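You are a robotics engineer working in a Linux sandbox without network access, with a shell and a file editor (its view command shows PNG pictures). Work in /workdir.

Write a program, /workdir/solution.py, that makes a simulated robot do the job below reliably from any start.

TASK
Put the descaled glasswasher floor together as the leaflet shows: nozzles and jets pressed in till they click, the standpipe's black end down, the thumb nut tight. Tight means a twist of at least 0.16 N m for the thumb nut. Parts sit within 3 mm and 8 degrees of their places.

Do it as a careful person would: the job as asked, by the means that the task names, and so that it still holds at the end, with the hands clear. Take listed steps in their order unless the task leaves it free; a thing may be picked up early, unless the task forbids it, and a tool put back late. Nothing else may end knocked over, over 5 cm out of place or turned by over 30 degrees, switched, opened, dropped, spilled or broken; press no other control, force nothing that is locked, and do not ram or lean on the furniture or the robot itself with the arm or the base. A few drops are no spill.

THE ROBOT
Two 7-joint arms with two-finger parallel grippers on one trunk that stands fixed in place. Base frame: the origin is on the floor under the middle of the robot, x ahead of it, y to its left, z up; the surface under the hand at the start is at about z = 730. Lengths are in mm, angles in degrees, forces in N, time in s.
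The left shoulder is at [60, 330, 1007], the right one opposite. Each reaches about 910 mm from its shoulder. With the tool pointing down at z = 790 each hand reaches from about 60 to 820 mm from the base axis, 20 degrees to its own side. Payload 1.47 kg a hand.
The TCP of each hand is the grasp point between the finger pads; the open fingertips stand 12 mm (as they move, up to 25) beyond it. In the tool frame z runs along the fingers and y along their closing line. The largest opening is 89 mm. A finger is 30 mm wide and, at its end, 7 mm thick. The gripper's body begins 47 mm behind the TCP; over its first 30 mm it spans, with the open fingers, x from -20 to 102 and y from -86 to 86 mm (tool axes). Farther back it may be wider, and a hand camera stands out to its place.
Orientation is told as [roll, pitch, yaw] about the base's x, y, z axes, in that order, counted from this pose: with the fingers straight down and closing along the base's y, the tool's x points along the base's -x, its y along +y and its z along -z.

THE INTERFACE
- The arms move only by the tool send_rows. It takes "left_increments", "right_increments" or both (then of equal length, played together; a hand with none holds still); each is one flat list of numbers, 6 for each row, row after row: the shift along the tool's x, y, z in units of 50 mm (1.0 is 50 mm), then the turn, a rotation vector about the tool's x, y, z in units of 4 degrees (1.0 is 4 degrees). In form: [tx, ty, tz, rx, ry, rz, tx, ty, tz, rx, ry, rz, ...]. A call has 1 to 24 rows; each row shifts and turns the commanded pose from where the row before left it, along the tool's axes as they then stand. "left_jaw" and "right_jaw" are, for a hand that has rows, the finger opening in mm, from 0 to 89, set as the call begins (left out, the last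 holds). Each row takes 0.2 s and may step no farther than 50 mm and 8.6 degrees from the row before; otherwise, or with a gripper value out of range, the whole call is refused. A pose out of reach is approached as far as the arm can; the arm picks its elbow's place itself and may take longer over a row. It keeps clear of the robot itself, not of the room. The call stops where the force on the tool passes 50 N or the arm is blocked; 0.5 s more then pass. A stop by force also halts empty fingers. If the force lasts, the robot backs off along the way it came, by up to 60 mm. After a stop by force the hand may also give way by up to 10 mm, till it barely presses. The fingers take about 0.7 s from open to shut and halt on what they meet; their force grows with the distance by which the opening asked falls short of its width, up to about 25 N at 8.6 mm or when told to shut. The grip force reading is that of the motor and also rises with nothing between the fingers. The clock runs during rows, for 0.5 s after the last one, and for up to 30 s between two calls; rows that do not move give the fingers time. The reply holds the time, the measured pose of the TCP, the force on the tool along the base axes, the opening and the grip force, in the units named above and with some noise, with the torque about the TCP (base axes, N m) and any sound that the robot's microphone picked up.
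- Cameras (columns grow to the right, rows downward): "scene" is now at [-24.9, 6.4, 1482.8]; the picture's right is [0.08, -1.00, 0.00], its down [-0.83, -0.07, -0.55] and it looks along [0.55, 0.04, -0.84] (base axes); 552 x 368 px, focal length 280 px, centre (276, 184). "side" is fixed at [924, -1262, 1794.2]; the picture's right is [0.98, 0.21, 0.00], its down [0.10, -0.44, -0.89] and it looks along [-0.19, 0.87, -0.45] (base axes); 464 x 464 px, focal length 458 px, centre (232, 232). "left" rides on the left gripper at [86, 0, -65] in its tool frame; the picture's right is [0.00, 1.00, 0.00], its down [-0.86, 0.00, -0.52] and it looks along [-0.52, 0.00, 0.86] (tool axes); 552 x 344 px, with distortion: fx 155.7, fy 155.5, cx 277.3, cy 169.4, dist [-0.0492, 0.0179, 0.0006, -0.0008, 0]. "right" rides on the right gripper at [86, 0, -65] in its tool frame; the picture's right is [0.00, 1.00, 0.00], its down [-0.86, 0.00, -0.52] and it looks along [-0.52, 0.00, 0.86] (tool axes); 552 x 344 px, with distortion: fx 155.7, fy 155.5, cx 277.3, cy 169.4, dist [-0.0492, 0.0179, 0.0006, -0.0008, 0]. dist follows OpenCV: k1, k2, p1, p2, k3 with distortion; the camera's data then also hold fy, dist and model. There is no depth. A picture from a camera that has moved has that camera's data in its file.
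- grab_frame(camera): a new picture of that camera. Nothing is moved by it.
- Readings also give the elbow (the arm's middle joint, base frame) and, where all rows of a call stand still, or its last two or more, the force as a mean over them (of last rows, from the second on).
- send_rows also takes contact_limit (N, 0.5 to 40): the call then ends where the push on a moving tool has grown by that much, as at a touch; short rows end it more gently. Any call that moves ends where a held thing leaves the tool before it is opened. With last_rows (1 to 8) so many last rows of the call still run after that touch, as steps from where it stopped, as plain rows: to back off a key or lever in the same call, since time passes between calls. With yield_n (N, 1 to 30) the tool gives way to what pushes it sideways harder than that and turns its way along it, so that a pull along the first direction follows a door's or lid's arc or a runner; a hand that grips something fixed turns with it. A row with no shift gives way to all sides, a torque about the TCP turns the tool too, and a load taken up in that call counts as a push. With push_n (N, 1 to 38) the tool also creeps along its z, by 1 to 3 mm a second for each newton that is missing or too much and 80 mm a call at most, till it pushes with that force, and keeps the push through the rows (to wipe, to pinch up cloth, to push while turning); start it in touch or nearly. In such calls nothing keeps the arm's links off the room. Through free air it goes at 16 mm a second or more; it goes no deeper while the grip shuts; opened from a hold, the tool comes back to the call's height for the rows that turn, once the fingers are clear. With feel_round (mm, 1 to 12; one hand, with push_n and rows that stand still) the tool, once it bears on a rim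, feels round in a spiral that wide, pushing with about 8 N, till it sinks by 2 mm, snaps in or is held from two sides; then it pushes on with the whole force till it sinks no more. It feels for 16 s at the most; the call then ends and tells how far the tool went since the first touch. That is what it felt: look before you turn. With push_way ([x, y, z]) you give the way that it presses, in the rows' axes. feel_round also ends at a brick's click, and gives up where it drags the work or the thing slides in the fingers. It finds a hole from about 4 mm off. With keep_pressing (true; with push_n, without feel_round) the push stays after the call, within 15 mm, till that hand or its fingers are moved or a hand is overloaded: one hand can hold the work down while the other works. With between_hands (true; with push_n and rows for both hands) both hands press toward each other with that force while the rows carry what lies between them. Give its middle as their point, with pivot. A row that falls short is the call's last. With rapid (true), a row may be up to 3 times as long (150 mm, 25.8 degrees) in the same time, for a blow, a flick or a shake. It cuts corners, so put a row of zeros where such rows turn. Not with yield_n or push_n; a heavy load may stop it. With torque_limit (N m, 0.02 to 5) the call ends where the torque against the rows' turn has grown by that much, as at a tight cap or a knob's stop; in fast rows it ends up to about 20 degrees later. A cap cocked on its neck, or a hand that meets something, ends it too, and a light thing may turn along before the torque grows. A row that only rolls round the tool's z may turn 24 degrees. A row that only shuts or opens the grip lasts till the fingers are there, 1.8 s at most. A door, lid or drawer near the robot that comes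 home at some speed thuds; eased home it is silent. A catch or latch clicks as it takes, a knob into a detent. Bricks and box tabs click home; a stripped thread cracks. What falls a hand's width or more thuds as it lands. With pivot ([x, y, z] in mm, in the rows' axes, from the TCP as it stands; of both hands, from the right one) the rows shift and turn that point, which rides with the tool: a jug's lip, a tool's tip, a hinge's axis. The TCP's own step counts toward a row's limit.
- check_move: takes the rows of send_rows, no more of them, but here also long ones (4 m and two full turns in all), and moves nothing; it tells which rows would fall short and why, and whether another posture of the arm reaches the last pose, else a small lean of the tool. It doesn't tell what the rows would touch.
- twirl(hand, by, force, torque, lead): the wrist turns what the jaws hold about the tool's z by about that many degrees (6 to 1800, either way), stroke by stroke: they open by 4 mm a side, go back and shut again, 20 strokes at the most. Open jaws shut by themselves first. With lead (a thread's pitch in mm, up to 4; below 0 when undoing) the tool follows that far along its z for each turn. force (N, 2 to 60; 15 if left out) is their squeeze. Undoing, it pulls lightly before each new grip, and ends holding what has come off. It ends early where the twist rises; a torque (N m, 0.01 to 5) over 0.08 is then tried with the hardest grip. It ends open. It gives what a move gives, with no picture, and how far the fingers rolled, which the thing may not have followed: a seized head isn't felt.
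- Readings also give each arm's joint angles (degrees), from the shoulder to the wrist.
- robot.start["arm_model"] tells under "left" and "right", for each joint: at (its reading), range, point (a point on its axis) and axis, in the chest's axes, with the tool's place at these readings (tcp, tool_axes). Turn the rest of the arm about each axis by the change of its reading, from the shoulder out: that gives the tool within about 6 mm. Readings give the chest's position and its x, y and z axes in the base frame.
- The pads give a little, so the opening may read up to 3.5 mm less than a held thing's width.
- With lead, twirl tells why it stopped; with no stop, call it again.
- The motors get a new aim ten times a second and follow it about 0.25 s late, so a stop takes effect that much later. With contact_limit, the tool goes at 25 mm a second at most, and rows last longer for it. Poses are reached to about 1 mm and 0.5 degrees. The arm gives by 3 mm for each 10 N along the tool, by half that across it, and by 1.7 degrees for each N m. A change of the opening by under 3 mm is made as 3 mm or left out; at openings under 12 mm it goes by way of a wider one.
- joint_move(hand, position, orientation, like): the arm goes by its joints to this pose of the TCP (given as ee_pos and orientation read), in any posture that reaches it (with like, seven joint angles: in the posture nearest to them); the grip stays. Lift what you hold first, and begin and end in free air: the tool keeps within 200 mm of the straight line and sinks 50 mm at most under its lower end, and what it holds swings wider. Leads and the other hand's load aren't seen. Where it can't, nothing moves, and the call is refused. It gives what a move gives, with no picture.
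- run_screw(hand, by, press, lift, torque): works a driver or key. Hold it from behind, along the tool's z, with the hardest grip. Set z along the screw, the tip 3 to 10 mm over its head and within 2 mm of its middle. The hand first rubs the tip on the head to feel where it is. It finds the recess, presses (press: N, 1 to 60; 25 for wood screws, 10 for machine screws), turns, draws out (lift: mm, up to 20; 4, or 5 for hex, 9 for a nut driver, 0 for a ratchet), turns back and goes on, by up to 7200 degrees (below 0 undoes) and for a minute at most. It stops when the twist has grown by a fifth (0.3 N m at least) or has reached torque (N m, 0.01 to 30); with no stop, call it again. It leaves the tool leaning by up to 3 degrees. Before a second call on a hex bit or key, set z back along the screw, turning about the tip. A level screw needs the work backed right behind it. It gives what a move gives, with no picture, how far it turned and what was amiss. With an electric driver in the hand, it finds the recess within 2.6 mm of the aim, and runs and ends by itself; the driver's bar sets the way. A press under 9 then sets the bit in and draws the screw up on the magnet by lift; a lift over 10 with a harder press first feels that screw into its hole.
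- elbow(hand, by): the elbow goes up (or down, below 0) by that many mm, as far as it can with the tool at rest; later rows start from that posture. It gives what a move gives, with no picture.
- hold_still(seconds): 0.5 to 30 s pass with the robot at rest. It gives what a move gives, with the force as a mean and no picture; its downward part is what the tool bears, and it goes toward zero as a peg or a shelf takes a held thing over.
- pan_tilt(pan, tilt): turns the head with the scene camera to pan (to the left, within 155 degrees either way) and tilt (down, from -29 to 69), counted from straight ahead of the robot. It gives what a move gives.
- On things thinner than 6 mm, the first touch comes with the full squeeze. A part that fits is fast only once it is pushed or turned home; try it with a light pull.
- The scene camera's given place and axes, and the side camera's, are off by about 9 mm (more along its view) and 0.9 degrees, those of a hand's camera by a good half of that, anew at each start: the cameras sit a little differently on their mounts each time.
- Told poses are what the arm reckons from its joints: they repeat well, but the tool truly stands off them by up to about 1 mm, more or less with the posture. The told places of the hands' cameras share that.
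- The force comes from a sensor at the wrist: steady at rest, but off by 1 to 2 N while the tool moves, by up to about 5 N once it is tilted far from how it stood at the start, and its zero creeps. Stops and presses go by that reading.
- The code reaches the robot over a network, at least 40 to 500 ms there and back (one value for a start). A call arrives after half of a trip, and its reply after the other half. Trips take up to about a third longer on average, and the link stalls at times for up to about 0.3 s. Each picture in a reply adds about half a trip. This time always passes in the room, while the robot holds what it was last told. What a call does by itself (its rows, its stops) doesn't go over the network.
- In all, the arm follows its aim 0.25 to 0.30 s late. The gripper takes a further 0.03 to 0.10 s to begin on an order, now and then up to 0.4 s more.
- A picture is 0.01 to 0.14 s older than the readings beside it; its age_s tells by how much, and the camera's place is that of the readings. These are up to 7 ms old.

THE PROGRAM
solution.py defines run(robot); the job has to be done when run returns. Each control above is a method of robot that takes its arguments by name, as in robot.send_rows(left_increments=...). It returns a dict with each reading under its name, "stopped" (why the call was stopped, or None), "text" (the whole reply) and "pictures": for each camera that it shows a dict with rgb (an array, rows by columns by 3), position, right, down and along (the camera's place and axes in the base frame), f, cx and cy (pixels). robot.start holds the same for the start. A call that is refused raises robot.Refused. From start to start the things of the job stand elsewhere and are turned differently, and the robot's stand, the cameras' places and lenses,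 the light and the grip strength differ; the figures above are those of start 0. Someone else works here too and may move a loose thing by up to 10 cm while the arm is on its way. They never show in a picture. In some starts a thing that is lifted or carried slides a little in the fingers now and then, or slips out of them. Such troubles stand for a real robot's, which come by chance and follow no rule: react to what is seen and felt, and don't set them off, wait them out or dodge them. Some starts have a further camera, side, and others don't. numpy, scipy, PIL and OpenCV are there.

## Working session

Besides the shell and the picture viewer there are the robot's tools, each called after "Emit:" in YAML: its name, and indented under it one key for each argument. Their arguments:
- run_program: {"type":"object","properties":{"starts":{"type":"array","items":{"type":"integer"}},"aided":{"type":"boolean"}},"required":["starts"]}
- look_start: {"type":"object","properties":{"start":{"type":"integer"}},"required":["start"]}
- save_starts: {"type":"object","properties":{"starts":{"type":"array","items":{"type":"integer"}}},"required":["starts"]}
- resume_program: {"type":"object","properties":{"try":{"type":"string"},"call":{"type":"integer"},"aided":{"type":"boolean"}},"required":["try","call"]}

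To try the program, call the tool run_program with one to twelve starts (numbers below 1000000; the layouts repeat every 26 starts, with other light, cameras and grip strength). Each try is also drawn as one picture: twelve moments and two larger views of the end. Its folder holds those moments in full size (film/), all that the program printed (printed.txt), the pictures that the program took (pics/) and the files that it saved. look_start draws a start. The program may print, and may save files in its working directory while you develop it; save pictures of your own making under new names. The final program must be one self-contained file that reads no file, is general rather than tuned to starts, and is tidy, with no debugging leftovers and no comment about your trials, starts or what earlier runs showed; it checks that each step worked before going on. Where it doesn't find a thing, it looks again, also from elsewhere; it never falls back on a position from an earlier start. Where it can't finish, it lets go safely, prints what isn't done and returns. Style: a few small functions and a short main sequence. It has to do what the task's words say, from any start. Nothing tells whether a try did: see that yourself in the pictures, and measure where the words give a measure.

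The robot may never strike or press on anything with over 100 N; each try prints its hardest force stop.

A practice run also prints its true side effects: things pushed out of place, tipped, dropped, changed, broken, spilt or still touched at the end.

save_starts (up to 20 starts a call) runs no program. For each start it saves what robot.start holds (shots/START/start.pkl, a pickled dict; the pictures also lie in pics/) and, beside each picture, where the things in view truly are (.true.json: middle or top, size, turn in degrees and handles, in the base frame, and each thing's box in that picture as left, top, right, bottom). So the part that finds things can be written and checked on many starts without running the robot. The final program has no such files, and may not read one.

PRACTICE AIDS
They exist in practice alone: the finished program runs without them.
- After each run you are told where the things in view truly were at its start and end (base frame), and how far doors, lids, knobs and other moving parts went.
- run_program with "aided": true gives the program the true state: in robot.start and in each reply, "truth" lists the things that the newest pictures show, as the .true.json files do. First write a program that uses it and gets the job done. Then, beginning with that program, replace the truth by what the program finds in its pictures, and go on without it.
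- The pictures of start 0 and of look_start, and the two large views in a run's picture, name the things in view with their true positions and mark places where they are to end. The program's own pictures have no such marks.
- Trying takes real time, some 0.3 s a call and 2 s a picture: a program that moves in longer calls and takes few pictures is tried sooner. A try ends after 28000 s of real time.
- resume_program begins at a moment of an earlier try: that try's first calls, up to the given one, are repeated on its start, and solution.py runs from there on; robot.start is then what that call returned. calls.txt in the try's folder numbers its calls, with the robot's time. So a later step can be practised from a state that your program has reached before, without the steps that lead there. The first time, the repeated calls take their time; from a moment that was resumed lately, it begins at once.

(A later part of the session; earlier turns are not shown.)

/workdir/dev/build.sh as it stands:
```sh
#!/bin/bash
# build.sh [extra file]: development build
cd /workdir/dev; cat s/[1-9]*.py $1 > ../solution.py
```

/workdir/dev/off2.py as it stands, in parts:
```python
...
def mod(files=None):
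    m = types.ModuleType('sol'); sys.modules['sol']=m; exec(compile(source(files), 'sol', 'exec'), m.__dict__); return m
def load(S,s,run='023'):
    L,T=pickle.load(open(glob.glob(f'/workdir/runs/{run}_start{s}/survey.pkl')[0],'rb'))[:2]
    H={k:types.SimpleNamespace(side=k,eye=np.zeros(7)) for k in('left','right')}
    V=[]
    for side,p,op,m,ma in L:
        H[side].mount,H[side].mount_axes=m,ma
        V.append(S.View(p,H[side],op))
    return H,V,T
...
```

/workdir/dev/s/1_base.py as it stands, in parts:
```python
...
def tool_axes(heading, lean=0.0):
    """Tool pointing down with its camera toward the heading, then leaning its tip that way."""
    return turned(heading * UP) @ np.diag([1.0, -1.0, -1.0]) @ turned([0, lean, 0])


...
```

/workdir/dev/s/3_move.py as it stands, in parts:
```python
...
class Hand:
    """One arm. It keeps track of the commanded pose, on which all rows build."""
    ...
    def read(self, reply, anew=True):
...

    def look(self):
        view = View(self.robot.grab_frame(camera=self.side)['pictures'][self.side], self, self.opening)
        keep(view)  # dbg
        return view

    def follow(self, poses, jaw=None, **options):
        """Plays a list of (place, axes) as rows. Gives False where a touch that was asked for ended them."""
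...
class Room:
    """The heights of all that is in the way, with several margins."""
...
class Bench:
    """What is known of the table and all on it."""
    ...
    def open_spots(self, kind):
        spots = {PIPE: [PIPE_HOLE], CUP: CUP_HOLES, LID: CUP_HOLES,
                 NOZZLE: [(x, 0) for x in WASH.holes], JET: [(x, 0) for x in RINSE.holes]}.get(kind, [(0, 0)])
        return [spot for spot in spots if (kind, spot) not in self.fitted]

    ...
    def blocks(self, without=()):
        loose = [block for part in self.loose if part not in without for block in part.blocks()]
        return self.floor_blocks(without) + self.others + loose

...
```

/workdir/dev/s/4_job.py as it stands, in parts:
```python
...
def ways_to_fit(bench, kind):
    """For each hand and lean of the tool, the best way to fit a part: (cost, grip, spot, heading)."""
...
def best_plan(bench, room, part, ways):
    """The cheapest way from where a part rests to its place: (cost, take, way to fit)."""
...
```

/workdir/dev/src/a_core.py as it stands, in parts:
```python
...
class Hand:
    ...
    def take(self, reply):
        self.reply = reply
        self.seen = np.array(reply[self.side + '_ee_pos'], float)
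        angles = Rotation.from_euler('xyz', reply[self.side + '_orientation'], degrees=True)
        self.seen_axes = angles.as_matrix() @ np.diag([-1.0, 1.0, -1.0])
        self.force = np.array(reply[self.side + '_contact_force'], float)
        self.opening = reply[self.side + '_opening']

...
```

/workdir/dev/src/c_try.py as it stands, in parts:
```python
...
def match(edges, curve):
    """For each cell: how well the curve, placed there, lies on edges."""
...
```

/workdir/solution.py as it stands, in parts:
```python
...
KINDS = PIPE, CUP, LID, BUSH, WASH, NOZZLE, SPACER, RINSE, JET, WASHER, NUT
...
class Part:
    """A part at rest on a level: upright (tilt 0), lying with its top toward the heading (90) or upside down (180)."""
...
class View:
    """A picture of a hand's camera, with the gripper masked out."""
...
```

```bash
cd /workdir/dev; cat s/4_job.py; cat s/9_dbg.py; cat ex20.py; cat show.sh; cat off2.py
```

```text
# ---------------------------------------------------------------- planning

HOVER = 55
GOOD = 22


def upright(heading):
    return turned(heading * UP)


def entry_height(kind):
    """The height at which a part's bottom first meets what takes it."""
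    return {PIPE: PLATE, CUP: PLATE, LID: CUP.seat + 40}.get(kind, SPINDLE)


def end_height(kind):
    """How far down the hand brings a part. The bush slides the rest of its way, or the spindle would meet the palm."""
    return {BUSH: 797, NUT: SPINDLE - 3}.get(kind, kind.seat)


def fitting_cost(bench, room, grip, site, heading):
    origin, frame = np.r_[site.x, site.y, end_height(site.kind)], upright(heading)
    cost = grip.cost(room, origin, frame, entry_height(site.kind) + 15)
    if site.kind in (NOZZLE, JET):
        cost += grip.hand.strain(*grip.pose(bench.spindle() + 15 * UP, frame)) / 2
    return cost


def working_cost(bench, room, kind, heading):
    """How hard the holes of an arm are to reach at this heading."""
    small = NOZZLE if kind is WASH else JET
    cost = 30 * (kind is RINSE and abs(wrap(heading - bench.angles[WASH], 180)) < 22)
    for hand in bench.hands if kind is WASH else [bench.right]:
        grips = [Grip.upright(hand, small, lean) for lean in (0, 15, 30, 40)]
        for along in kind.holes[::3]:
            site = Part(small, *(bench.spindle() + along * way(heading))[:2])
            cost += min(15, *(fitting_cost(bench, room, grip, site, heading + side) + grip.lean / 8 for grip in grips for side in (90, -90)))
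    return cost / (2 if kind is WASH else 1)


def ways_to_fit(bench, kind):
    """For each hand and lean of the tool, the best way to fit a part: (cost, grip, spot, heading)."""
    room, goals = Room(bench.blocks()), []
    for spot in bench.open_spots(kind):
        if kind in (NOZZLE, JET):
            goals += [(abs(off) / 5 - abs(spot[0]) / 50, spot, bench.site(kind).heading + side + off) for side in (90, -90) for off in (-15, 0, 15)]
        elif kind.bar:
            costs = {heading: working_cost(bench, room, kind, heading) for heading in range(0, 180, 10)}
            goals += [(cost - min(costs.values()), spot, heading + side) for heading, cost in costs.items() for side in (0, 180)]
        else:
            goals += [(0, spot, heading) for heading in range(0, 360, 15)]
    grips = [Grip.upright(hand, kind, lean) for hand in bench.hands for lean in ((0, 2, 4, 6) if kind is NUT else (0, 10, 20, 30, 40))]
    return [min(((cost + grip.lean / (1 if kind is NUT else 8) + fitting_cost(bench, room, grip, bench.site(kind, spot), heading), grip, spot, heading)
                 for cost, spot, heading in goals), key=lambda option: option[0]) for grip in grips]


def headings_to_take(part):
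    """The headings at which a part may be thought to rest, as far as a grip is concerned."""
    if part.kind.bar:
        return part.heading, part.heading + 180
    return [part.heading] if part.tilt == 90 else range(0, 360, 15)


def best_take(room, grips, part):
    """The cheapest of these grips on a part: (cost, grip, part as gripped, gap of the open fingers)."""
    turns = [part.at(part.x, part.y, heading) for heading in headings_to_take(part)]
    return min(((grip.cost(room, turn.origin, turn.frame, turn.origin[2] + HOVER, gap) + (gap < 16), grip, turn, gap)
                for grip in grips for turn in turns for gap in (16, 8)), key=lambda option: option[0])


def passing_grip(hand, part):
    """A grip on the bottom end, which leaves the top to the other hand."""
    part, stub = part.at(0, 0, 0), part.kind.grip - 3.2
    width = 2 * np.interp(stub, *np.transpose(part.kind.profile))
    if part.tilt == 180:
        return Grip(hand, part, part.origin - stub * UP, width, 0, 0)
    return Grip(hand, part, np.r_[part.origin[0] + stub - 15, 0, part.level + max(1.5, part.radius - 10)], width, 180, 0)


def shifting_grips(hand, part):
    """Grips that serve to move a part as it rests."""
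    part, leans = part.at(0, 0, 0), (0, 15, 30, 40)
    if part.tilt == 0:
        return [Grip.upright(hand, part.kind, lean) for lean in leans]
    low = np.array([0, 0, part.level + 1.5])
    if part.tilt == 180:
        return [Grip(hand, part, low, 2 * part.radius, 0, lean) for lean in leans]
    thickest = np.mean([h for h, r in part.kind.profile if r == part.radius]) - part.length / 2
    return ([Grip(hand, part, low + [thickest, 0, 0], 2 * part.radius, heading, lean) for heading in (0, 180) for lean in leans]
            + [Grip(hand, part, low, part.length, heading, lean) for heading in (90, -90) for lean in leans])


def best_plan(bench, room, part, ways):
    """The cheapest way from where a part rests to its place: (cost, take, way to fit)."""
    if part.tilt:
        take = best_take(room, [passing_grip(bench.left, part)], part)
        pairs = [(take, option) for option in ways if option[1].hand is bench.right]
    else:
        pairs = [(best_take(room, [option[1]], part), option) for option in ways if np.isfinite(option[0])]
    return min(((take[0] + option[0], take, option) for take, option in pairs), key=lambda plan: plan[0], default=(np.inf, None, None))


# ---------------------------------------------------------------- taking and handing on

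def pick_up(bench, part, ways):
    """Takes a part. Gives the way to fit it, or None if it first has to be put somewhere better."""
    views = [bench.look_at(part.middle, 170, turn=50 * np.sign(part.y))]
    planned = None
    for _ in range(4):
        seen = locate(views[-2:], part)
        bench.loose[bench.loose.index(part)] = part = seen
        if planned and planned.tilt == part.tilt and (part.tilt != 90 or abs(wrap(planned.heading - part.heading)) < 15):
            break
        room = Room(bench.blocks(without=[part]))
        cost, take, option = best_plan(bench, room, part, ways)
        if cost > GOOD + min(option[0] for option in ways):
            take, option = best_take(room, [grip for hand in bench.hands for grip in shifting_grips(hand, part)], part), None
        _, grip, planned, gap = take
        print('PLAN', part.kind.name, part.tilt, round(cost, 1), grip.hand.side, 'lean', grip.lean, 'h', round(planned.heading), 'gap', gap, round(take[0], 1), option and (round(option[0], 1), option[1].lean, *option[2:]))  # dbg
        if take[0] > 150:
            raise Trouble(f'the {part.kind.name} is out of reach')
        at, axes = grip.pose(planned.origin, planned.frame)
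        bench.travel(grip.hand, at + HOVER * UP, axes, jaw=grip.width + gap)
        views.append(grip.hand.look())
    else:
        raise Trouble(f'it is not clear how the {part.kind.name} rests')
    if part.kind.bar or part.tilt == 90:
        planned = part.at(part.x, part.y, planned.heading + wrap(part.heading - planned.heading, 180))
    else:
        planned = part.at(part.x, part.y, planned.heading)
    grip.go(planned.origin + 30 * UP, planned.frame)
    if not grip.go(planned.origin, planned.frame, step=5, contact_limit=5) and grip.where()[2] > planned.origin[2] + 2:
        raise Trouble(f'the fingers met something at the {part.kind.name}')
    close_on(grip, planned.origin, planned.frame)
    bench.loose.remove(part)
    return grip.hand, option


def close_on(grip, origin, frame):
    hand = grip.hand
    hand.jaw(0)
    if not -4.5 < hand.opening - grip.width < 1.5:
        raise Trouble(f'the fingers missed the {grip.kind.name}')
    grip.origin, grip.frame = hand.seen_axes.T @ (origin - hand.seen), hand.seen_axes.T @ frame
    hand.grip = grip


def set_down(bench, grip, ways):
    """Puts the held part on a free spot of the table from which it can be fitted."""
    room, near = Room(bench.blocks()), grip.where()
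    reach = 150 if grip.kind.bar else 45
    free = cv2.erode(bench.table, disc(60)) * bench.free(bench.blocks(), reach)
    options = []
    for x, y in GRID[::20, ::20][free[::20, ::20] > 0]:
        cost, _, part, _ = best_take(room, [grip], Part(grip.kind, x, y, 0, grip.tilt)) if grip.tilt != 90 else (np.inf, 0, 0, 0)
        parts = [Part(grip.kind, x, y, heading, 90) for heading in range(0, 360, 30)] if grip.tilt == 90 else [part]
        options += [(grip.cost(room, p.origin, p.frame, p.origin[2] + HOVER) + norm(p.origin - near) / 100, p) for p in parts]
    options = sorted((option for option in options if option[0] < 100), key=lambda option: option[0])[:150 if grip.tilt == 90 else 30]
    if not options:
        raise Trouble(f'there is no room for the {grip.kind.name}')
    _, part = min(options, key=lambda option: option[0] + min(best_plan(bench, room, option[1], ways)[0], 100))
    print('SET DOWN', part.x, part.y, part.heading)  # dbg
    bench.travel(grip.hand, *grip.pose(part.origin + 15 * UP, part.frame))
    grip.go(part.origin - UP, part.frame, step=3, contact_limit=3)
    grip.hand.release()
    bench.loose.append(part)


def hand_over(bench, giving, taking):
    """The left hand holds the part out with its top to the right hand, which takes it as if it stood upright."""
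    frame = turned([giving.tilt / 2, 0, 0])
    offered = frame @ turned([0, 0, -90] if giving.tilt == 90 else [0, 0, 90]) @ (np.eye(3) if giving.tilt == 90 else giving.frame)
    axis, room, near = frame[:, 2], Room(bench.blocks()), giving.where()
    inside = cv2.erode(bench.table, disc(90))[::15, ::15] > 0
    places = [np.array([x, y, z]) for x, y in GRID[::15, ::15][inside] if abs(y) < 300 and x < 650 for z in range(830, 1050, 30)]
    place = min(places, key=lambda p: 3 * giving.cost(room, p - 20 * UP, offered, p[2]) + 3 * taking.cost(room, p - 20 * UP, frame, p[2], 30)
                + p[2] / 30 + norm(p - near) / 150)
    print('HAND OVER', place)  # dbg
    bench.travel(giving.hand, *giving.pose(place, offered))
    bench.travel(taking.hand, *taking.pose(giving.where() + 110 * axis, frame), jaw=taking.width + 24, alone=False)
    taking.go(giving.where() + 25 * axis, frame)
    view = taking.hand.look()
    shift, found = fit_part([view], giving.kind, lambda v: (giving.where() + frame[:, :2] @ v, frame), [0, 0], [5, 1.5], (4, 2, 1.5))
    print('  OFFERED', shift, found)  # dbg
    origin = giving.where() + frame[:, :2] @ shift
    taking.go(origin, frame, step=6, contact_limit=5)
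    close_on(taking, origin, frame)
    giving.hand.release(24)
    giving.hand.go(giving.hand.at - 60 * giving.hand.axes[:, 2])
    bench.park(giving.hand)


# ---------------------------------------------------------------- fitting

def lower_on(bench, grip, spot, heading):
    """Lowers a part into its hole or over the spindle, feeling round where it bears on a rim."""
    hand, kind, frame = grip.hand, grip.kind, upright(heading)
    entry, end = entry_height(kind), end_height(kind)
    site = bench.site(kind, spot).origin * [1, 1, 0]
    bench.travel(hand, *grip.pose(site + (entry + 15) * UP, frame))
    floor, found = fit_floor([grip.measure()], bench.floor)
    print('  FLOOR', floor - bench.floor, found)  # dbg
    if found[0] < 0.3 or norm(floor - bench.floor) > 3:
        raise Trouble('the floor plate is not where it was')
    grip.go(site + (entry + 3) * UP, frame, step=8)
    for _ in range(4):
        grip.go(site + end * UP, frame, step=4, contact_limit=4)
        print('  LOWER', grip.where() - site - end * UP, hand.force)  # dbg
        if grip.where()[2] < end + (1.8 if kind is NUT else 3):
            return
        hand.follow([(hand.at, hand.axes)] * 2, push_n=8, feel_round=4, push_way=(hand.axes.T @ -UP).tolist())
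        site = grip.where() * [1, 1, 0]
    raise Trouble(f'the {kind.name} does not go down')


def tighten(hand):
    """Runs the nut down its thread."""
    hand.grip = None
    for _ in range(6):
        hand.read(hand.robot.twirl(hand=hand.side, by=1800, force=15, torque=0.25, lead=1.5))
        if 'torque asked' in (hand.reply['stopped'] or ''):
            return
    raise Trouble('the thumb nut does not come tight')


def touch_off(bench, grip, frame):
    """Touches the spindle's top with the stem to learn how far it stands out of the fingers."""
    top = bench.spindle()
    bench.travel(grip.hand, *grip.pose(top + 15 * UP, frame))
    grip.measure()
    grip.go(top + 5 * UP, frame, step=5)
    if grip.go(top - 8 * UP, frame, step=1.5, contact_limit=2):
        raise Trouble(f'the {grip.kind.name} sits askew in the fingers')
    print('  TOUCH', grip.where() - top, grip.hand.force)  # dbg
    grip.origin = grip.origin + grip.frame[:, 2] * (top[2] - grip.where()[2])
    grip.go(top + 15 * UP, frame)


def slide_in(grip, hole, outward, frame, depth):
    """Lands the stem short of the hole and slides it outward till it drops in. Gives the aim and the idle force."""
    hand = grip.hand
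    grip.go(hole - 3.5 * outward + 2 * UP, frame, step=8)
    idle, aim = hand.force, hole - 3.5 * outward - depth * UP - 0.9 * way(heading_of(hole - hand.shoulder))
    grip.go(aim, frame, step=2.5)
    landed = grip.where()[2]
    for step in [2.0] + 14 * [0.8]:
        aim = aim + step * outward
        grip.go(aim, frame)
        force = hand.force - idle
        print('    slide', np.array([outward, np.cross(UP, outward), UP]) @ (grip.where() - hole), np.array([outward, np.cross(UP, outward), UP]) @ force)  # dbg
        if grip.where()[2] < landed - 0.6 and -force @ outward > force[2]:
            return aim, idle
        if (grip.where() - hole) @ outward > 3.5:
            break
    return None, idle


def press_home(grip, aim, idle, outward, frame):
    """Presses in small steps, giving way sideways, till the part clicks."""
    hand = grip.hand
    down = 1.2 * UP + 0.4 * way(heading_of(aim - hand.shoulder))
    for step in range(24):
        aim = aim + 0.4 * ((hand.force - idle) @ outward) * outward - (step > 0) * down
        grip.go(aim, frame)
        print('    press', grip.where(), np.array([outward, np.cross(UP, outward), UP]) @ (hand.force - idle))  # dbg
        if 'snap' in hand.reply['text']:
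            return True
        if hand.force[2] - idle[2] > 22:
            break
    return False


def press_in(bench, grip, spot, heading):
    """Presses a nozzle or jet into its arm. The arm tips under the push, so the part is set to lean outward."""
    hand, kind, along = grip.hand, grip.kind, spot[0]
    carrier = WASH if kind is NOZZLE else RINSE
    turn = heading - bench.angles[carrier]

    def aim_at(arm):
        outward = np.sign(along) * way(arm.heading)
        hole = arm.origin + along * way(arm.heading) + carrier.bar[1] * UP
        return hole, outward, turned(3 * np.cross(UP, outward)) @ upright(arm.heading + turn)

    for aside in (0, 0.8, -0.8, 0):
        if not aside:
            touch_off(bench, grip, upright(heading))
        hole, outward, frame = aim_at(bench.site(carrier))
        bench.travel(hand, *grip.pose(hole + 16 * UP - 15 * frame[:, 0], frame))
        arm = measure_arm(grip.measure(), bench.site(carrier), along)
        bench.angles[carrier] = arm.heading
        hole, outward, frame = aim_at(arm)
        aim, idle = slide_in(grip, hole + aside * np.cross(UP, outward), outward, frame, 2.5 + 0.06 * abs(along))
        if aim is not None and press_home(grip, aim, idle, outward, frame):
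            grip.go(np.r_[grip.where()[:2], kind.seat], frame, step=3)
            return
        hand.go(hand.at + 20 * UP, step=5)
    raise Trouble(f'the {kind.name} does not click in')


def fit_next(bench, kind):
    """Fits one part of a kind."""
    for _ in range(4):
        parts = [part for part in bench.loose if part.kind is kind]
        if not parts:
            raise Trouble(f'no {kind.name} was found')
        ways = ways_to_fit(bench, kind)
        part = min(parts, key=lambda part: best_plan(bench, Room(bench.blocks(without=[part])), part, ways)[0])
        hand, option = pick_up(bench, part, ways)
        if option:
            break
        set_down(bench, hand.grip, ways_to_fit(bench, kind))
    else:
        raise Trouble(f'the {kind.name} cannot be brought to its place')
    _, grip, spot, heading = option
    if grip is not hand.grip:
        hand_over(bench, hand.grip, grip)
    (press_in if kind in (NOZZLE, JET) else lower_on)(bench, grip, spot, heading)
    if kind is NUT:
        tighten(grip.hand)
    grip.hand.release()
    bench.fitted.append((kind, spot))
    if kind.bar:
        bench.angles[kind] = heading
    bench.park(grip.hand)
    report(bench, kind)  # dbg


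def align(bench, kind):
    """Turns an arm between open fingers: the wash arm along the line of the cups, the rinse arm across it."""
    for _ in range(4):
        arm = measure_arm(bench.look_at(bench.site(kind).middle, 200), bench.site(kind))
        bench.angles[kind] = arm.heading
        turn = wrap(bench.floor[2] + 90 * (kind is RINSE) - arm.heading, 180)
        print('ALIGN', kind.name, round(turn, 1))  # dbg
        if abs(turn) < 2.5:
            return
        width = 2 * kind.bar[0] + 3
        room, points, options = Room(bench.blocks(without=[kind, NOZZLE if kind is WASH else JET])), gripper_points(width + 16), []
        for hand, along, facing, lean in ((a, b, c, d) for a in bench.hands for b in (86, -86) for c in (0, 180) for d in (0, 15, 30)):
            grip = Grip(hand, arm, arm.origin + along * way(arm.heading) + 5 * UP, width, arm.heading + facing, lean)
            poses = [grip.pose(arm.origin, upright(arm.heading + a)) for a in np.linspace(0, turn, int(abs(turn) / 5) + 2)]
            costs = [room.cost(hand, *pose, points) + hand.strain(pose[0] + 30 * UP, pose[1]) for pose in poses]
            options.append((max(costs) + lean / 10, hand, poses))
        cost, hand, poses = min(options, key=lambda option: option[0])
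        if cost > 40:
            break
        bench.travel(hand, poses[0][0] + 30 * UP, poses[0][1], jaw=width + 16)
        if not hand.go(*poses[0], step=5, contact_limit=5):
            break
        hand.jaw(width)
        bench.angles[kind] += turn
        hand.follow(poses[1:], contact_limit=8)
        hand.release(16)
    raise Trouble(f'the {kind.name} does not stand as the leaflet shows')


# ---------------------------------------------------------------- the job

def let_go(bench):
    """Puts down what the hands hold and takes them clear."""
    for hand in bench.hands:
        if hand.grip:
            hand.go(hand.at + max(SPINDLE + 10 - hand.grip.where()[2], 0) * UP, step=10, contact_limit=15)
            set_down(bench, hand.grip, ways_to_fit(bench, hand.grip.kind))
        elif hand.opening < 60:
            hand.release()
        bench.park(hand)


def persist(bench, step, kind):
    """Tries a step till it works, looking everything over after each failure."""
    for attempt in range(6):
        try:
            if attempt:
                let_go(bench)
                bench.survey(extra=2 * (attempt - 1))
            return step(bench, kind)
        except (Trouble, bench.left.robot.Refused) as trouble:
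            print('Trying again:', trouble)
    raise Trouble(f'the {kind.name} gave too much trouble')


def run(robot):
    bench = Bench(robot)
    try:
        bench.meet()
        for kind in KINDS:
            while bench.open_spots(kind):
                persist(bench, fit_next, kind)
            if kind in (NOZZLE, JET):
                persist(bench, align, WASH if kind is NOZZLE else RINSE)
        for kind in (WASH, RINSE):
            persist(bench, align, kind)
    except Trouble as trouble:
        print(f'Stopped, as {trouble}. Not fitted:', ', '.join(kind.name for kind in bench.missing()) or 'nothing')
    let_go(bench)


# ---------------------------------------------------------------- debugging
import pickle
np.set_printoptions(precision=2, suppress=True, linewidth=200)
KEPT = []
def trace(h):
    rep = h.reply
    extra = [l[:170] for l in rep['text'].split('\n') if not l.startswith(('left_', 'right_', 'chest', 'head', 'clock')) and 'joints allow' not in l]
    hd, ln = tool_angles(h.seen_axes)
    print('  .', h.side[0], rep['clock'], h.seen, 'h%.0f' % wrap(hd), ln[:2].round(), 'F', h.force, 'w', h.opening, 'J', [int(j) for j in rep[h.side + '_joint angles']], 'ez', int(rep[h.side + '_elbow'][2]), extra or '')
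def keep(view):
    KEPT.append(view); print('  . picture', len(KEPT) - 1)
def save(bench):
    d = {k: getattr(bench, k) for k in ('floor', 'table', 'others', 'angles')}
    d['angles'] = {k.name: v for k, v in d['angles'].items()}
    d['fitted'] = [(k.name, s) for k, s in bench.fitted]
    d['loose'] = [(p.kind.name, p.x, p.y, p.heading, p.tilt, p.level) for p in bench.loose]
    d['hands'] = [(h.eye, h.mount, h.mount_axes) for h in bench.hands]
    d['openings'] = [v.opening for v in KEPT]
    pickle.dump(d, open('state%d.pkl' % len(bench.fitted), 'wb'))
def stock(bench):
    print('STOCK', len(bench.loose), 'of', len(bench.missing()), ' '.join(f'{p.kind.name.split()[-1]}({p.x:.0f},{p.y:.0f}) {p.score:.2f}/{p.second:.2f}' for p in bench.loose))
    save(bench)
def report(bench, kind):
    print('DONE', kind.name, len(bench.fitted), 'clock', bench.left.reply['clock'], bench.right.reply['clock']); save(bench)
def run(robot):
    bench = Bench(robot); bench.meet()
#!/bin/bash
d=$(ls -d /workdir/runs/* | tail -1); [ -n "$1" ] && d=$(ls -d /workdir/runs/$1*)
echo $d; grep -vE "^  \. " $d/printed.txt | cut -c1-${2:-200}
from off import *
import os,re
np.set_printoptions(precision=2,suppress=True,linewidth=200)
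def source(files=None):
    return ''.join(open('/workdir/dev/s/'+f).read() for f in sorted(os.listdir('/workdir/dev/s')) if f.endswith('.py') and (files is None or f[0] in files))
def mod(files=None):
    m = types.ModuleType('sol'); sys.modules['sol']=m; exec(compile(source(files), 'sol', 'exec'), m.__dict__); return m
def load(S,s,run='023'):
    L,T=pickle.load(open(glob.glob(f'/workdir/runs/{run}_start{s}/survey.pkl')[0],'rb'))[:2]
    H={k:types.SimpleNamespace(side=k,eye=np.zeros(7)) for k in('left','right')}
    V=[]
    for side,p,op,m,ma in L:
        H[side].mount,H[side].mount_axes=m,ma
        V.append(S.View(p,H[side],op))
    return H,V,T
def pics(run):
    d=glob.glob(f'/workdir/runs/{run}')[0]
    return [f for f in sorted(glob.glob(d+'/pics/*_*.png'),key=lambda f:int(os.path.basename(f).split('_')[0])) if not os.path.basename(f).startswith('000')][2:]
def views(S,run,idx,eyes=None):
    d=glob.glob(f'/workdir/runs/{run}')[0]; P=pics(run)
    st=sorted(glob.glob(d+'/state*.pkl'),key=os.path.getmtime); st=pickle.load(open(st[-1],'rb')) if st else None
    H={k:types.SimpleNamespace(side=k,eye=np.zeros(7),mount=np.array([86.4,0,-64.2]),mount_axes=np.array([[0,-.8564,-.5163],[1,0,0],[0,-.5163,.8564]])) for k in('left','right')}
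    if st:
        for h,v in zip(H.values(),st['hands']): h.eye,h.mount,h.mount_axes=v; h.eye=np.r_[h.eye,0][:7]
    ops={}; w={}
    for l in open(d+'/printed.txt'):
        m=re.match(r'  \. ([lr]) .* w ([\d.]+) J',l)
        if m: w[m[1]]=float(m[2])
        m=re.match(r'  \. picture (\d+)',l)
        if m: ops[int(m[1])]=dict(w)
    out=[]
    for i in idx:
        side='left' if 'left' in os.path.basename(P[i]) else 'right'
        out.append(S.View(loadpic(P[i]),H[side],ops.get(i,{}).get(side[0],70)))
    return H,out,st
```

```bash
cd /workdir/dev; python3 - <<'E'
import re
p='s/3_move.py'; t=open(p).read()
t=t.replace("""    def look(self):
        view = View(""","""    def look(self):
        self.follow([(self.at, self.axes)] * 2)
        view = View(""")
open(p,'w').write(t)
E
cat > resume.py <<'E'

def restore(bench, path):
    d = pickle.load(open(path, 'rb')); K = {k.name: k for k in KINDS}
    bench.floor, bench.table, bench.others = d['floor'], d['table'], d['others']
    bench.angles = {K[k]: v for k, v in d['angles'].items()}
    bench.fitted = [(K[k], s) for k, s in d['fitted']]
    bench.loose = [Part(K[p[0]], *p[1:]) for p in d['loose']]
    for p in bench.loose: p.score = p.second = 0
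    for h, v in zip(bench.hands, d['hands']): h.eye, h.mount, h.mount_axes = v
Bench.meet = lambda self: restore(self, STATE)
E
cat > res.sh <<'E'
#!/bin/bash
# res.sh RUNPREFIX N [extra]: build for resuming after N parts; prints the call number
d=$(ls -d /workdir/runs/$1* | head -1)
cd /workdir/dev; (cat s/[1-9]*.py resume.py; echo "STATE = '$d/state$2.pkl'"; [ -n "$3" ] && cat $3) > ../solution.py
python3 - $d $2 <<'P'
import sys,re
d,n=sys.argv[1],int(sys.argv[2]); clock=0
for l in open(d+'/printed.txt'):
    m=re.match(r'  \. [lr] ([\d.]+) ',l)
    if m: clock=float(m[1])
    if (n==0 and l.startswith('STOCK')) or re.match(r'DONE .* %d clock'%n,l): break
print(d,'clock',clock)
P
E
chmod +x res.sh; head -20 /workdir/runs/025_start3/calls.txt; tail -5 /workdir/runs/025_start3/calls.txt; ls /workdir/runs/025_start3/; tail -12 /workdir/runs/025_start3/printed.txt | cut -c1-250
```

```text
1 4.3 s joint_move
2 5.4 s hold_still
3 5.5 s grab_frame
4 8.9 s joint_move
5 10.0 s hold_still
6 10.1 s grab_frame
7 13.5 s send_rows
8 13.6 s grab_frame
9 15.3 s send_rows
10 15.5 s grab_frame
11 17.6 s send_rows
12 17.7 s grab_frame
13 21.3 s send_rows
14 24.5 s send_rows
15 24.7 s grab_frame
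16 26.4 s send_rows
17 26.5 s grab_frame
18 28.7 s send_rows
19 28.8 s grab_frame
20 32.3 s send_rows
30 55.3 s grab_frame
31 58.3 s send_rows
32 58.4 s grab_frame
33 61.4 s send_rows
34 61.5 s grab_frame
calls.txt
film
film.png
pics
printed.txt
solution.py
state0.pkl
  . r 55.2 [519.8  73.4 918.8] h-28 [ -7. -13.] F [ 0.2  0.  -0.9] w 70.0 J [14, 32, 40, 89, -39, 66, 94] ez 1232 
  . picture 9
  WAY 0 0 0
  . r 58.3 [508.2  70.3 871.6] h42 [ 10. -11.] F [-0.3  0.  -1. ] w 70.0 J [-7, 35, 55, 107, -43, 42, 28] ez 1229 
  . picture 10
  WAY 0 0 0
  . r 61.4 [511.9  81.9 920.3] h112 [14.  6.] F [-0.4  0.1 -0.3] w 70.0 J [-13, 53, 74, 89, -40, 67, -48] ez 1170 
  . picture 11
CAL [515.3   80.07  -0.97  -3.95   2.25   8.12  -0.22   0.18   0.66   1.34  -1.69  -4.25   0.03  -0.32   1.35] [0.48 0.69 0.78 0.97 0.94 0.94] [np.float64(0.8), np.float64(0.28), np.float64(0.61), np.float64(0.3)]
LEAF [850.   80.   -2.5] 0.44
RACK [560. 432. 178.] 0.38
STOCK 19 of 19 arm(532,296) 0.51/0.24 arm(742,146) 0.48/0.23 standpipe(424,-346) 0.70/0.21 cup(492,-354) 0.65/0.19 nut(632,-292) 0.58/0.29 bush(602,-196) 0.55/0.11 cup(496,-256) 0.55/0.19 lid(500,-148) 0.50/0.05 washer(492,-422) 0.50/0.05 nozzle(474,
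```

```bash
cd /workdir/dev; cat > t17.py <<'E'
from off2 import *
import time
S=mod()
exec(open('resume.py').read(), S.__dict__)
def bench(path):
    b=S.Bench.__new__(S.Bench); hs=[]
    for side in('left','right'):
        h=S.Hand.__new__(S.Hand); h.side=side; h.sign=1 if side=='left' else -1
        h.shoulder=np.array([60,330*h.sign,1007.]); h.home=np.array([400,450*h.sign,1000.]); h.at=h.seen=h.home; h.axes=h.seen_axes=S.tool_axes(0); h.grip=None; h.opening=70; hs.append(h)
    b.left,b.right=b.hands=hs
    S.restore(b,path); return b
if __name__=='__main__':
  b=bench(sys.argv[1]); print(b.floor)
  for kind in S.KINDS:
    while b.open_spots(kind):
        t=time.time(); ways=S.ways_to_fit(b,kind); t1=time.time()
        plans=[(S.best_plan(b,S.Room(b.blocks(without=[p])),p,ways),p) for p in b.loose if p.kind is kind]
        (c,take,opt),p=min(plans,key=lambda r:r[0][0])
        print(kind.name,'(%d,%d)'%(p.x,p.y),'cost %.1f'%c,'minway %.1f'%min(w[0] for w in ways),take[1].hand.side,'lean',take[1].lean,'take %.1f h%d gap%d'%(take[0],take[2].heading,take[3]),'fit %.1f'%opt[0],opt[2],round(opt[3]),'t %.1f %.1f'%(t1-t,time.time()-t1))
        b.loose.remove(p); b.fitted.append((kind,opt[2]))
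        if kind.bar: b.angles[kind]=opt[3]
    if kind is S.NOZZLE: b.angles[S.WASH]=b.floor[2]
    if kind is S.JET: b.angles[S.RINSE]=b.floor[2]+90
E
python3 t17.py /workdir/runs/025_start3/state0.pkl
```

```text
[515.3   80.07  -0.97]
standpipe (424,-346) cost 3.3 minway 0.0 left lean 20 take 0.8 h300 gap16 fit 2.5 (90, 85) 345 t 0.1 0.2
filter cup (492,-354) cost 0.9 minway 0.9 right lean 0 take 0.0 h0 gap16 fit 0.9 (100, -85) 30 t 0.2 0.4
filter cup (496,-256) cost 0.9 minway 0.9 right lean 0 take 0.0 h15 gap16 fit 0.9 (-100, -85) 45 t 0.1 0.2
strainer lid (500,-148) cost 0.9 minway 0.9 left lean 0 take 0.0 h315 gap16 fit 0.9 (100, -85) 330 t 0.2 0.4
strainer lid (580,-372) cost 0.9 minway 0.9 right lean 0 take 0.0 h0 gap16 fit 0.9 (-100, -85) 45 t 0.1 0.2
bush (602,-196) cost 0.6 minway 0.6 right lean 0 take 0.0 h15 gap16 fit 0.6 (0, 0) 45 t 0.1 0.2
wash arm (742,146) cost 4.0 minway 1.0 left lean 20 take 1.2 h274 gap16 fit 2.8 (0, 0) 300 t 0.4 0.0
nozzle (722,520) cost 2.1 minway 1.3 left lean 10 take 0.0 h15 gap16 fit 2.1 (-115, 0) 390 t 0.1 0.8
nozzle (760,454) cost 2.4 minway 1.3 left lean 10 take 0.0 h15 gap16 fit 2.4 (115, 0) 390 t 0.1 0.6
nozzle (474,358) cost 4.6 minway 2.8 left lean 0 take 1.1 h75 gap16 fit 3.4 (-60, 0) 390 t 0.1 0.4
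nozzle (624,364) cost 6.3 minway 2.8 left lean 20 take 2.1 h270 gap16 fit 4.1 (60, 0) 390 t 0.0 0.2
spacer (428,-162) cost 3.2 minway 3.1 left lean 10 take 0.0 h300 gap16 fit 3.1 (0, 0) 330 t 0.1 0.2
rinse arm (532,296) cost 0.6 minway 0.6 left lean 0 take 0.0 h358 gap16 fit 0.6 (0, 0) 320 t 0.3 0.0
jet (408,348) cost 6.3 minway 5.5 right lean 20 take 0.1 h60 gap16 fit 6.2 (-112, 0) 410 t 0.1 0.8
jet (436,540) cost 7.0 minway 5.6 left lean 10 take 0.0 h30 gap16 fit 7.0 (112, 0) 410 t 0.1 0.6
jet (702,320) cost 8.1 minway 6.7 left lean 10 take 0.0 h0 gap16 fit 8.1 (-55, 0) 410 t 0.1 0.4
jet (574,538) cost 8.1 minway 6.7 left lean 10 take 0.0 h15 gap16 fit 8.1 (55, 0) 410 t 0.0 0.2
washer (492,-422) cost 2.5 minway 2.4 right lean 0 take 0.0 h345 gap16 fit 2.5 (0, 0) 15 t 0.1 0.2
thumb nut (632,-292) cost 0.0 minway 0.0 right lean 0 take 0.0 h0 gap16 fit 0.0 (0, 0) 45 t 0.1 0.2
```

```bash
cd /workdir/dev; ./build.sh; python3 -c "import ast;ast.parse(open('/workdir/solution.py').read())"
```

```text
(no output)
```

Emit:
run_program:
  starts: [3]

```text
start 3: the program ran to its end; ended at 533 s after 268 calls; force stops 0; side effects: none; picture: runs/026_start3/film.png
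truly, at the start (base frame, mm): glasswasher floor middle [515.0, 79.0, 799.0], turned 0.0 degrees; filter cup middle [494.0, -257.0, 750.0], turned -118.0 degrees; strainer lid middle [577.0, -371.0, 741.0], turned 176.0 degrees; filter cup middle [487.0, -357.0, 750.0], turned 11.0 degrees; strainer lid middle [503.0, -151.0, 741.0], turned -75.0 degrees; standpipe middle [421.0, -348.0, 759.0], turned 87.0 degrees; bearing bush middle [605.0, -198.0, 737.0], turned -9.0 degrees; wash arm middle [739.0, 150.0, 739.0], turned -84.0 degrees; spacer middle [429.0, -166.0, 737.0], turned 108.0 degrees; rinse arm middle [527.0, 295.0, 738.0], turned 0.0 degrees; thrust washer middle [491.0, -424.0, 734.0], turned 162.0 degrees; wash nozzle middle [472.0, 354.0, 740.0], turned -123.0 degrees; wash nozzle middle [623.0, 365.0, 740.0], turned 92.0 degrees; wash nozzle middle [760.0, 458.0, 740.0], turned 28.0 degrees; wash nozzle middle [727.0, 528.0, 740.0], turned 34.0 degrees; rinse jet middle [572.0, 540.0, 737.0], turned 46.0 degrees
truly, at the end (base frame, mm): glasswasher floor middle [515.0, 79.0, 799.0], turned 0.0 degrees; filter cup middle [494.0, -257.0, 750.0], turned -118.0 degrees; strainer lid middle [577.0, -371.0, 741.0], turned 176.0 degrees; filter cup middle [487.0, -357.0, 750.0], turned 11.0 degrees; strainer lid middle [503.0, -151.0, 741.0], turned -75.0 degrees; standpipe middle [384.0, -396.0, 759.0], turned 88.0 degrees; bearing bush middle [605.0, -198.0, 737.0], turned -9.0 degrees; wash arm middle [739.0, 150.0, 739.0], turned -84.0 degrees; spacer middle [429.0, -166.0, 737.0], turned 108.0 degrees; rinse arm middle [527.0, 295.0, 738.0], turned 0.0 degrees; thrust washer middle [491.0, -424.0, 734.0], turned 162.0 degrees; wash nozzle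 middle [472.0, 354.0, 740.0], turned -123.0 degrees; wash nozzle middle [623.0, 365.0, 740.0], turned 92.0 degrees; wash nozzle middle [760.0, 458.0, 740.0], turned 28.0 degrees; wash nozzle middle [727.0, 528.0, 740.0], turned 34.0 degrees; rinse jet middle [572.0, 540.0, 737.0], turned 46.0 degrees
 [ 399.3  450.2 1000.3] h0 [-0.  0.] F [-0.3 -0.1  0.6] w 70.0 J [-18, -22, 0, 133, 0, 69, -18] ez 1298 
  WAY 0 0 0
  . r 486.8 [ 658.3 -100.9  895.4] h50 [ 12. -10.] F [-0.5  0.1 -0.9] w 70.0 J [2, 29, 20, 95, -2, 43, -29] ez 1238 
  . r 488.7 [658.2 -99.5 894.4] h50 [ 11. -10.] F [-0.3  0.4 -0.7] w 70.0 J [2, 29, 20, 95, -3, 43, -29] ez 1238 
  . picture 65
  WAY 0 0 0
  . r 492.4 [ 400.4 -449.2  999.7] h0 [ 0. -0.] F [-0.2  0.   0. ] w 70.0 J [-24, -22, 4, 133, 1, 68, -20] ez 1297 
  WAY 0 0 0
  . l 495.3 [489.7 426.9 893.2] h68 [14. -6.] F [-0.3 -0.1 -0.1] w 70.0 J [-26, -4, 18, 137, -17, 40, 73] ez 1302 
  . l 496.4 [489.5 427.1 893.4] h68 [14. -6.] F [-0.2 -0.1  0.3] w 70.0 J [-26, -4, 17, 137, -17, 40, 73] ez 1302 
  . picture 66
  WAY 0 0 0
  . l 499.7 [ 400.7  449.7 1000.1] h-0 [ 0. -0.] F [ 0.1 -0.6  0.3] w 70.0 J [-20, -22, 0, 133, 0, 68, -19] ez 1297 
  WAY 0 0 0
  . r 503.4 [ 459.3 -220.3  894.5] h69 [14. -5.] F [-0.8  0.2 -0.7] w 70.0 J [2, -9, 8, 142, 21, 41, -74] ez 1305 
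  . r 504.5 [ 459.4 -220.2  894.5] h69 [14. -5.] F [-0.6  0.3 -0.7] w 70.0 J [2, -9, 8, 142, 21, 41, -74] ez 1305 
  . picture 67
LEAF [850.  64.  -4.] 0.27
RACK [564. 430. 176.] 0.34
STOCK 18 of 19 arm(746,146) 0.28/0.25 arm(524,296) 0.21/0.20 nut(630,-298) 0.38/0.18 cup(496,-254) 0.31/0.14 cup(488,-352) 0.31/0.14 standpipe(398,-384) 0.23/0.17 washer(484,-420) 0.23/0.02 spacer(352,246) 0.21/0.13 jet(444,540) 0.19/0.08 lid(508,-152) 0.19/0.04 nozzle(762,442) 0.17/0.04 lid(572,-374) 0.16/0.04 nozzle(472,356) 0.14/0.04 jet(582,536) 0.14/0.08 nozzle(624,362) 0.13/0.04 bush(608,-206) 0.13/0.10 nozzle(732,510) 0.12/0.04 jet(696,314) 0.09/0.08
  WAY 0 0 0
  . r 528.7 [ 383.7 -359.4  855.3] h-59 [-0. -0.] F [-0.5 -0.6 -0.8] w 70.0 J [-25, -19, 20, 155, 9, 43, 46] ez 1300 
  . r 529.8 [ 383.3 -359.3  855.3] h-59 [-0. -0.] F [-0.4 -0.2 -0.3] w 70.0 J [-25, -19, 21, 155, 9, 43, 46] ez 1300 
  . picture 68
  LOCATE standpipe 0 [ 396.22 -381.06    0.  ] [0.11]
Trying again: the standpipe is not where it was
Stopped, as the standpipe gave too much trouble. Not fitted: standpipe, filter cup, filter cup, strainer lid, strainer lid, bush, wash arm, nozzle, nozzle, nozzle, nozzle, spacer, rinse arm, jet, jet, jet, jet, washer, thumb nut
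  WAY 0 0 0
  . l 530.9 [ 400.7  449.9 1000. ] h-0 [ 0. -0.] F [-0.4  0.1  0.4] w 70.0 J [-20, -22, 0, 133, 0, 68, -19] ez 1297 
  WAY 0 0 0
  . r 533.4 [ 399.5 -450.9  999.9] h-0 [0. 0.] F [-0.4 -0.1 -0.3] w 70.0 J [-20, -22, 1, 133, 0, 68, -20] ez 1298
```

```bash
cd /workdir/dev; ./show.sh 026 400 | grep -v WAY
```

```text
/workdir/runs/026_start3
LEAF [856.  86.  -1.] 0.32
CAL [515.6   80.04  -3.81  -0.92   2.48   7.41  -0.19  -0.48   3.38   0.34   5.11  -1.42  -4.24   0.06  -1.1    4.13   0.04] [0.58 0.91 0.84 0.93 0.97 0.94] [0.86 0.35 0.64 0.36]
LEAF [850.   62.   -5.5] 0.37
RACK [552. 432. 176.] 0.37
STOCK 18 of 19 arm(544,294) 0.52/0.23 arm(746,134) 0.44/0.24 nut(636,-298) 0.49/0.18 cup(502,-354) 0.46/0.17 nozzle(718,510) 0.39/0.08 standpipe(424,-340) 0.38/0.25 cup(502,-254) 0.31/0.17 lid(498,-148) 0.27/0.04 bush(588,-200) 0.27/0.11 spacer(418,-154) 0.26/0.13 lid(578,-376) 0.17/0.04 nozzle(494,-420) 0.16/0.08 jet(432,546) 0.14/0.08 jet(584,538) 0.14/0.08 nozzle(614,360) 0.13/0.08 jet(710,304)
  LOCATE standpipe 0 [ 420.59 -343.54   -0.  ] [0.14]
Trying again: the standpipe is not where it was
REFLOOR [10.45  1.1  -0.2 ] [0.   0.37 0.33 0.   0.32 0.87]
LEAF [854.   62.   -5.5] 0.33
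RACK [552. 432. 176.] 0.35
STOCK 18 of 19 arm(524,296) 0.39/0.24 arm(752,136) 0.27/0.24 nut(636,-298) 0.53/0.35 nozzle(718,512) 0.46/0.11 cup(502,-354) 0.45/0.20 standpipe(422,-340) 0.39/0.25 cup(502,-254) 0.38/0.20 jet(698,314) 0.34/0.14 lid(498,-148) 0.31/0.04 bush(596,-200) 0.28/0.11 spacer(420,-158) 0.26/0.14 nozzle(614,360) 0.26/0.11 nozzle(496,-420) 0.17/0.11 nozzle(474,358) 0.17/0.11 lid(578,-374) 0.16/0.04 jet(584,5
  LOCATE standpipe 0 [ 417.18 -346.45    0.  ] [0.5]
PLAN standpipe 0 2.8 left lean 20 h 300 gap 16 0.3 (np.float64(2.5), 20, (90, 85), 345)
  LOCATE standpipe 0 [ 419.48 -346.05    0.  ] [0.03]
Trying again: the standpipe is not where it was
REFLOOR [-0.35 -0.15  0.07] [0.   0.34 0.33 0.   0.32 0.84]
LEAF [846.   66.   -5.5] 0.33
RACK [ 492. -492.  176.] 0.31
STOCK 18 of 19 arm(746,146) 0.36/0.24 nut(636,-298) 0.53/0.20 cup(500,-354) 0.46/0.17 arm(524,286) 0.21/0.19 nozzle(718,510) 0.39/0.07 cup(502,-254) 0.37/0.17 lid(498,-148) 0.31/0.05 standpipe(398,-384) 0.30/0.22 spacer(420,-158) 0.25/0.21 bush(594,-200) 0.24/0.12 nozzle(496,-420) 0.22/0.07 jet(698,314) 0.19/0.07 lid(578,-374) 0.17/0.05 nozzle(614,360) 0.13/0.07 nozzle(474,356) 0.12/0.07 jet(584,5
  LOCATE standpipe 0 [ 399.49 -382.61   -0.  ] [0.13]
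Trying again: the standpipe is not where it was
REFLOOR [-0.23 -0.08  0.12] [0.   0.3  0.31 0.   0.3  0.85]
LEAF [846.   66.   -5.5] 0.29
RACK [566. 432. 176.] 0.32
STOCK 19 of 19 arm(746,146) 0.29/0.25 arm(524,296) 0.21/0.20 nut(630,-298) 0.40/0.18 cup(496,-254) 0.34/0.14 cup(488,-352) 0.33/0.14 lid(498,-148) 0.26/0.04 washer(484,-420) 0.23/0.03 standpipe(398,-384) 0.22/0.22 spacer(352,244) 0.19/0.19 nozzle(764,444) 0.19/0.07 nozzle(624,362) 0.17/0.07 jet(698,316) 0.15/0.07 lid(572,-374) 0.15/0.04 jet(584,538) 0.13/0.07 bush(596,-200) 0.13/0.10 nozzle(474,35
  LOCATE standpipe 0 [ 396.66 -381.04   -0.  ] [0.13]
Trying again: the standpipe is not where it was
REFLOOR [-0.14 -0.17  0.1 ] [0.   0.36 0.34 0.   0.28 0.86]
LEAF [850.  68.  -4.] 0.28
RACK [566. 432. 176.] 0.32
STOCK 18 of 19 arm(746,146) 0.28/0.25 arm(524,296) 0.21/0.20 standpipe(622,-306) 0.40/0.21 cup(488,-352) 0.35/0.14 cup(498,-252) 0.34/0.14 spacer(418,-162) 0.24/0.19 lid(498,-148) 0.24/0.05 washer(486,-418) 0.24/0.03 nozzle(764,442) 0.19/0.06 nut(376,-382) 0.19/0.17 nozzle(624,362) 0.15/0.06 lid(572,-374) 0.15/0.05 jet(696,314) 0.14/0.08 bush(596,-200) 0.13/0.11 nozzle(474,356) 0.13/0.06 jet(584,5
  LOCATE standpipe 0 [ 622.67 -301.71    0.  ] [0.2]
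Trying again: the standpipe is not where it was
REFLOOR [-0.32 -0.22 -0.01] [0.   0.37 0.32 0.   0.4  0.85]
LEAF [850.  64.  -4.] 0.27
RACK [564. 430. 176.] 0.34
STOCK 18 of 19 arm(746,146) 0.28/0.25 arm(524,296) 0.21/0.20 nut(630,-298) 0.38/0.18 cup(496,-254) 0.31/0.14 cup(488,-352) 0.31/0.14 standpipe(398,-384) 0.23/0.17 washer(484,-420) 0.23/0.02 spacer(352,246) 0.21/0.13 jet(444,540) 0.19/0.08 lid(508,-152) 0.19/0.04 nozzle(762,442) 0.17/0.04 lid(572,-374) 0.16/0.04 nozzle(472,356) 0.14/0.04 jet(582,536) 0.14/0.08 nozzle(624,362) 0.13/0.04 bush(608,-20
  LOCATE standpipe 0 [ 396.22 -381.06    0.  ] [0.11]
Trying again: the standpipe is not where it was
Stopped, as the standpipe gave too much trouble. Not fitted: standpipe, filter cup, filter cup, strainer lid, strainer lid, bush, wash arm, nozzle, nozzle, nozzle, nozzle, spacer, rinse arm, jet, jet, jet, jet, washer, thumb nut
```

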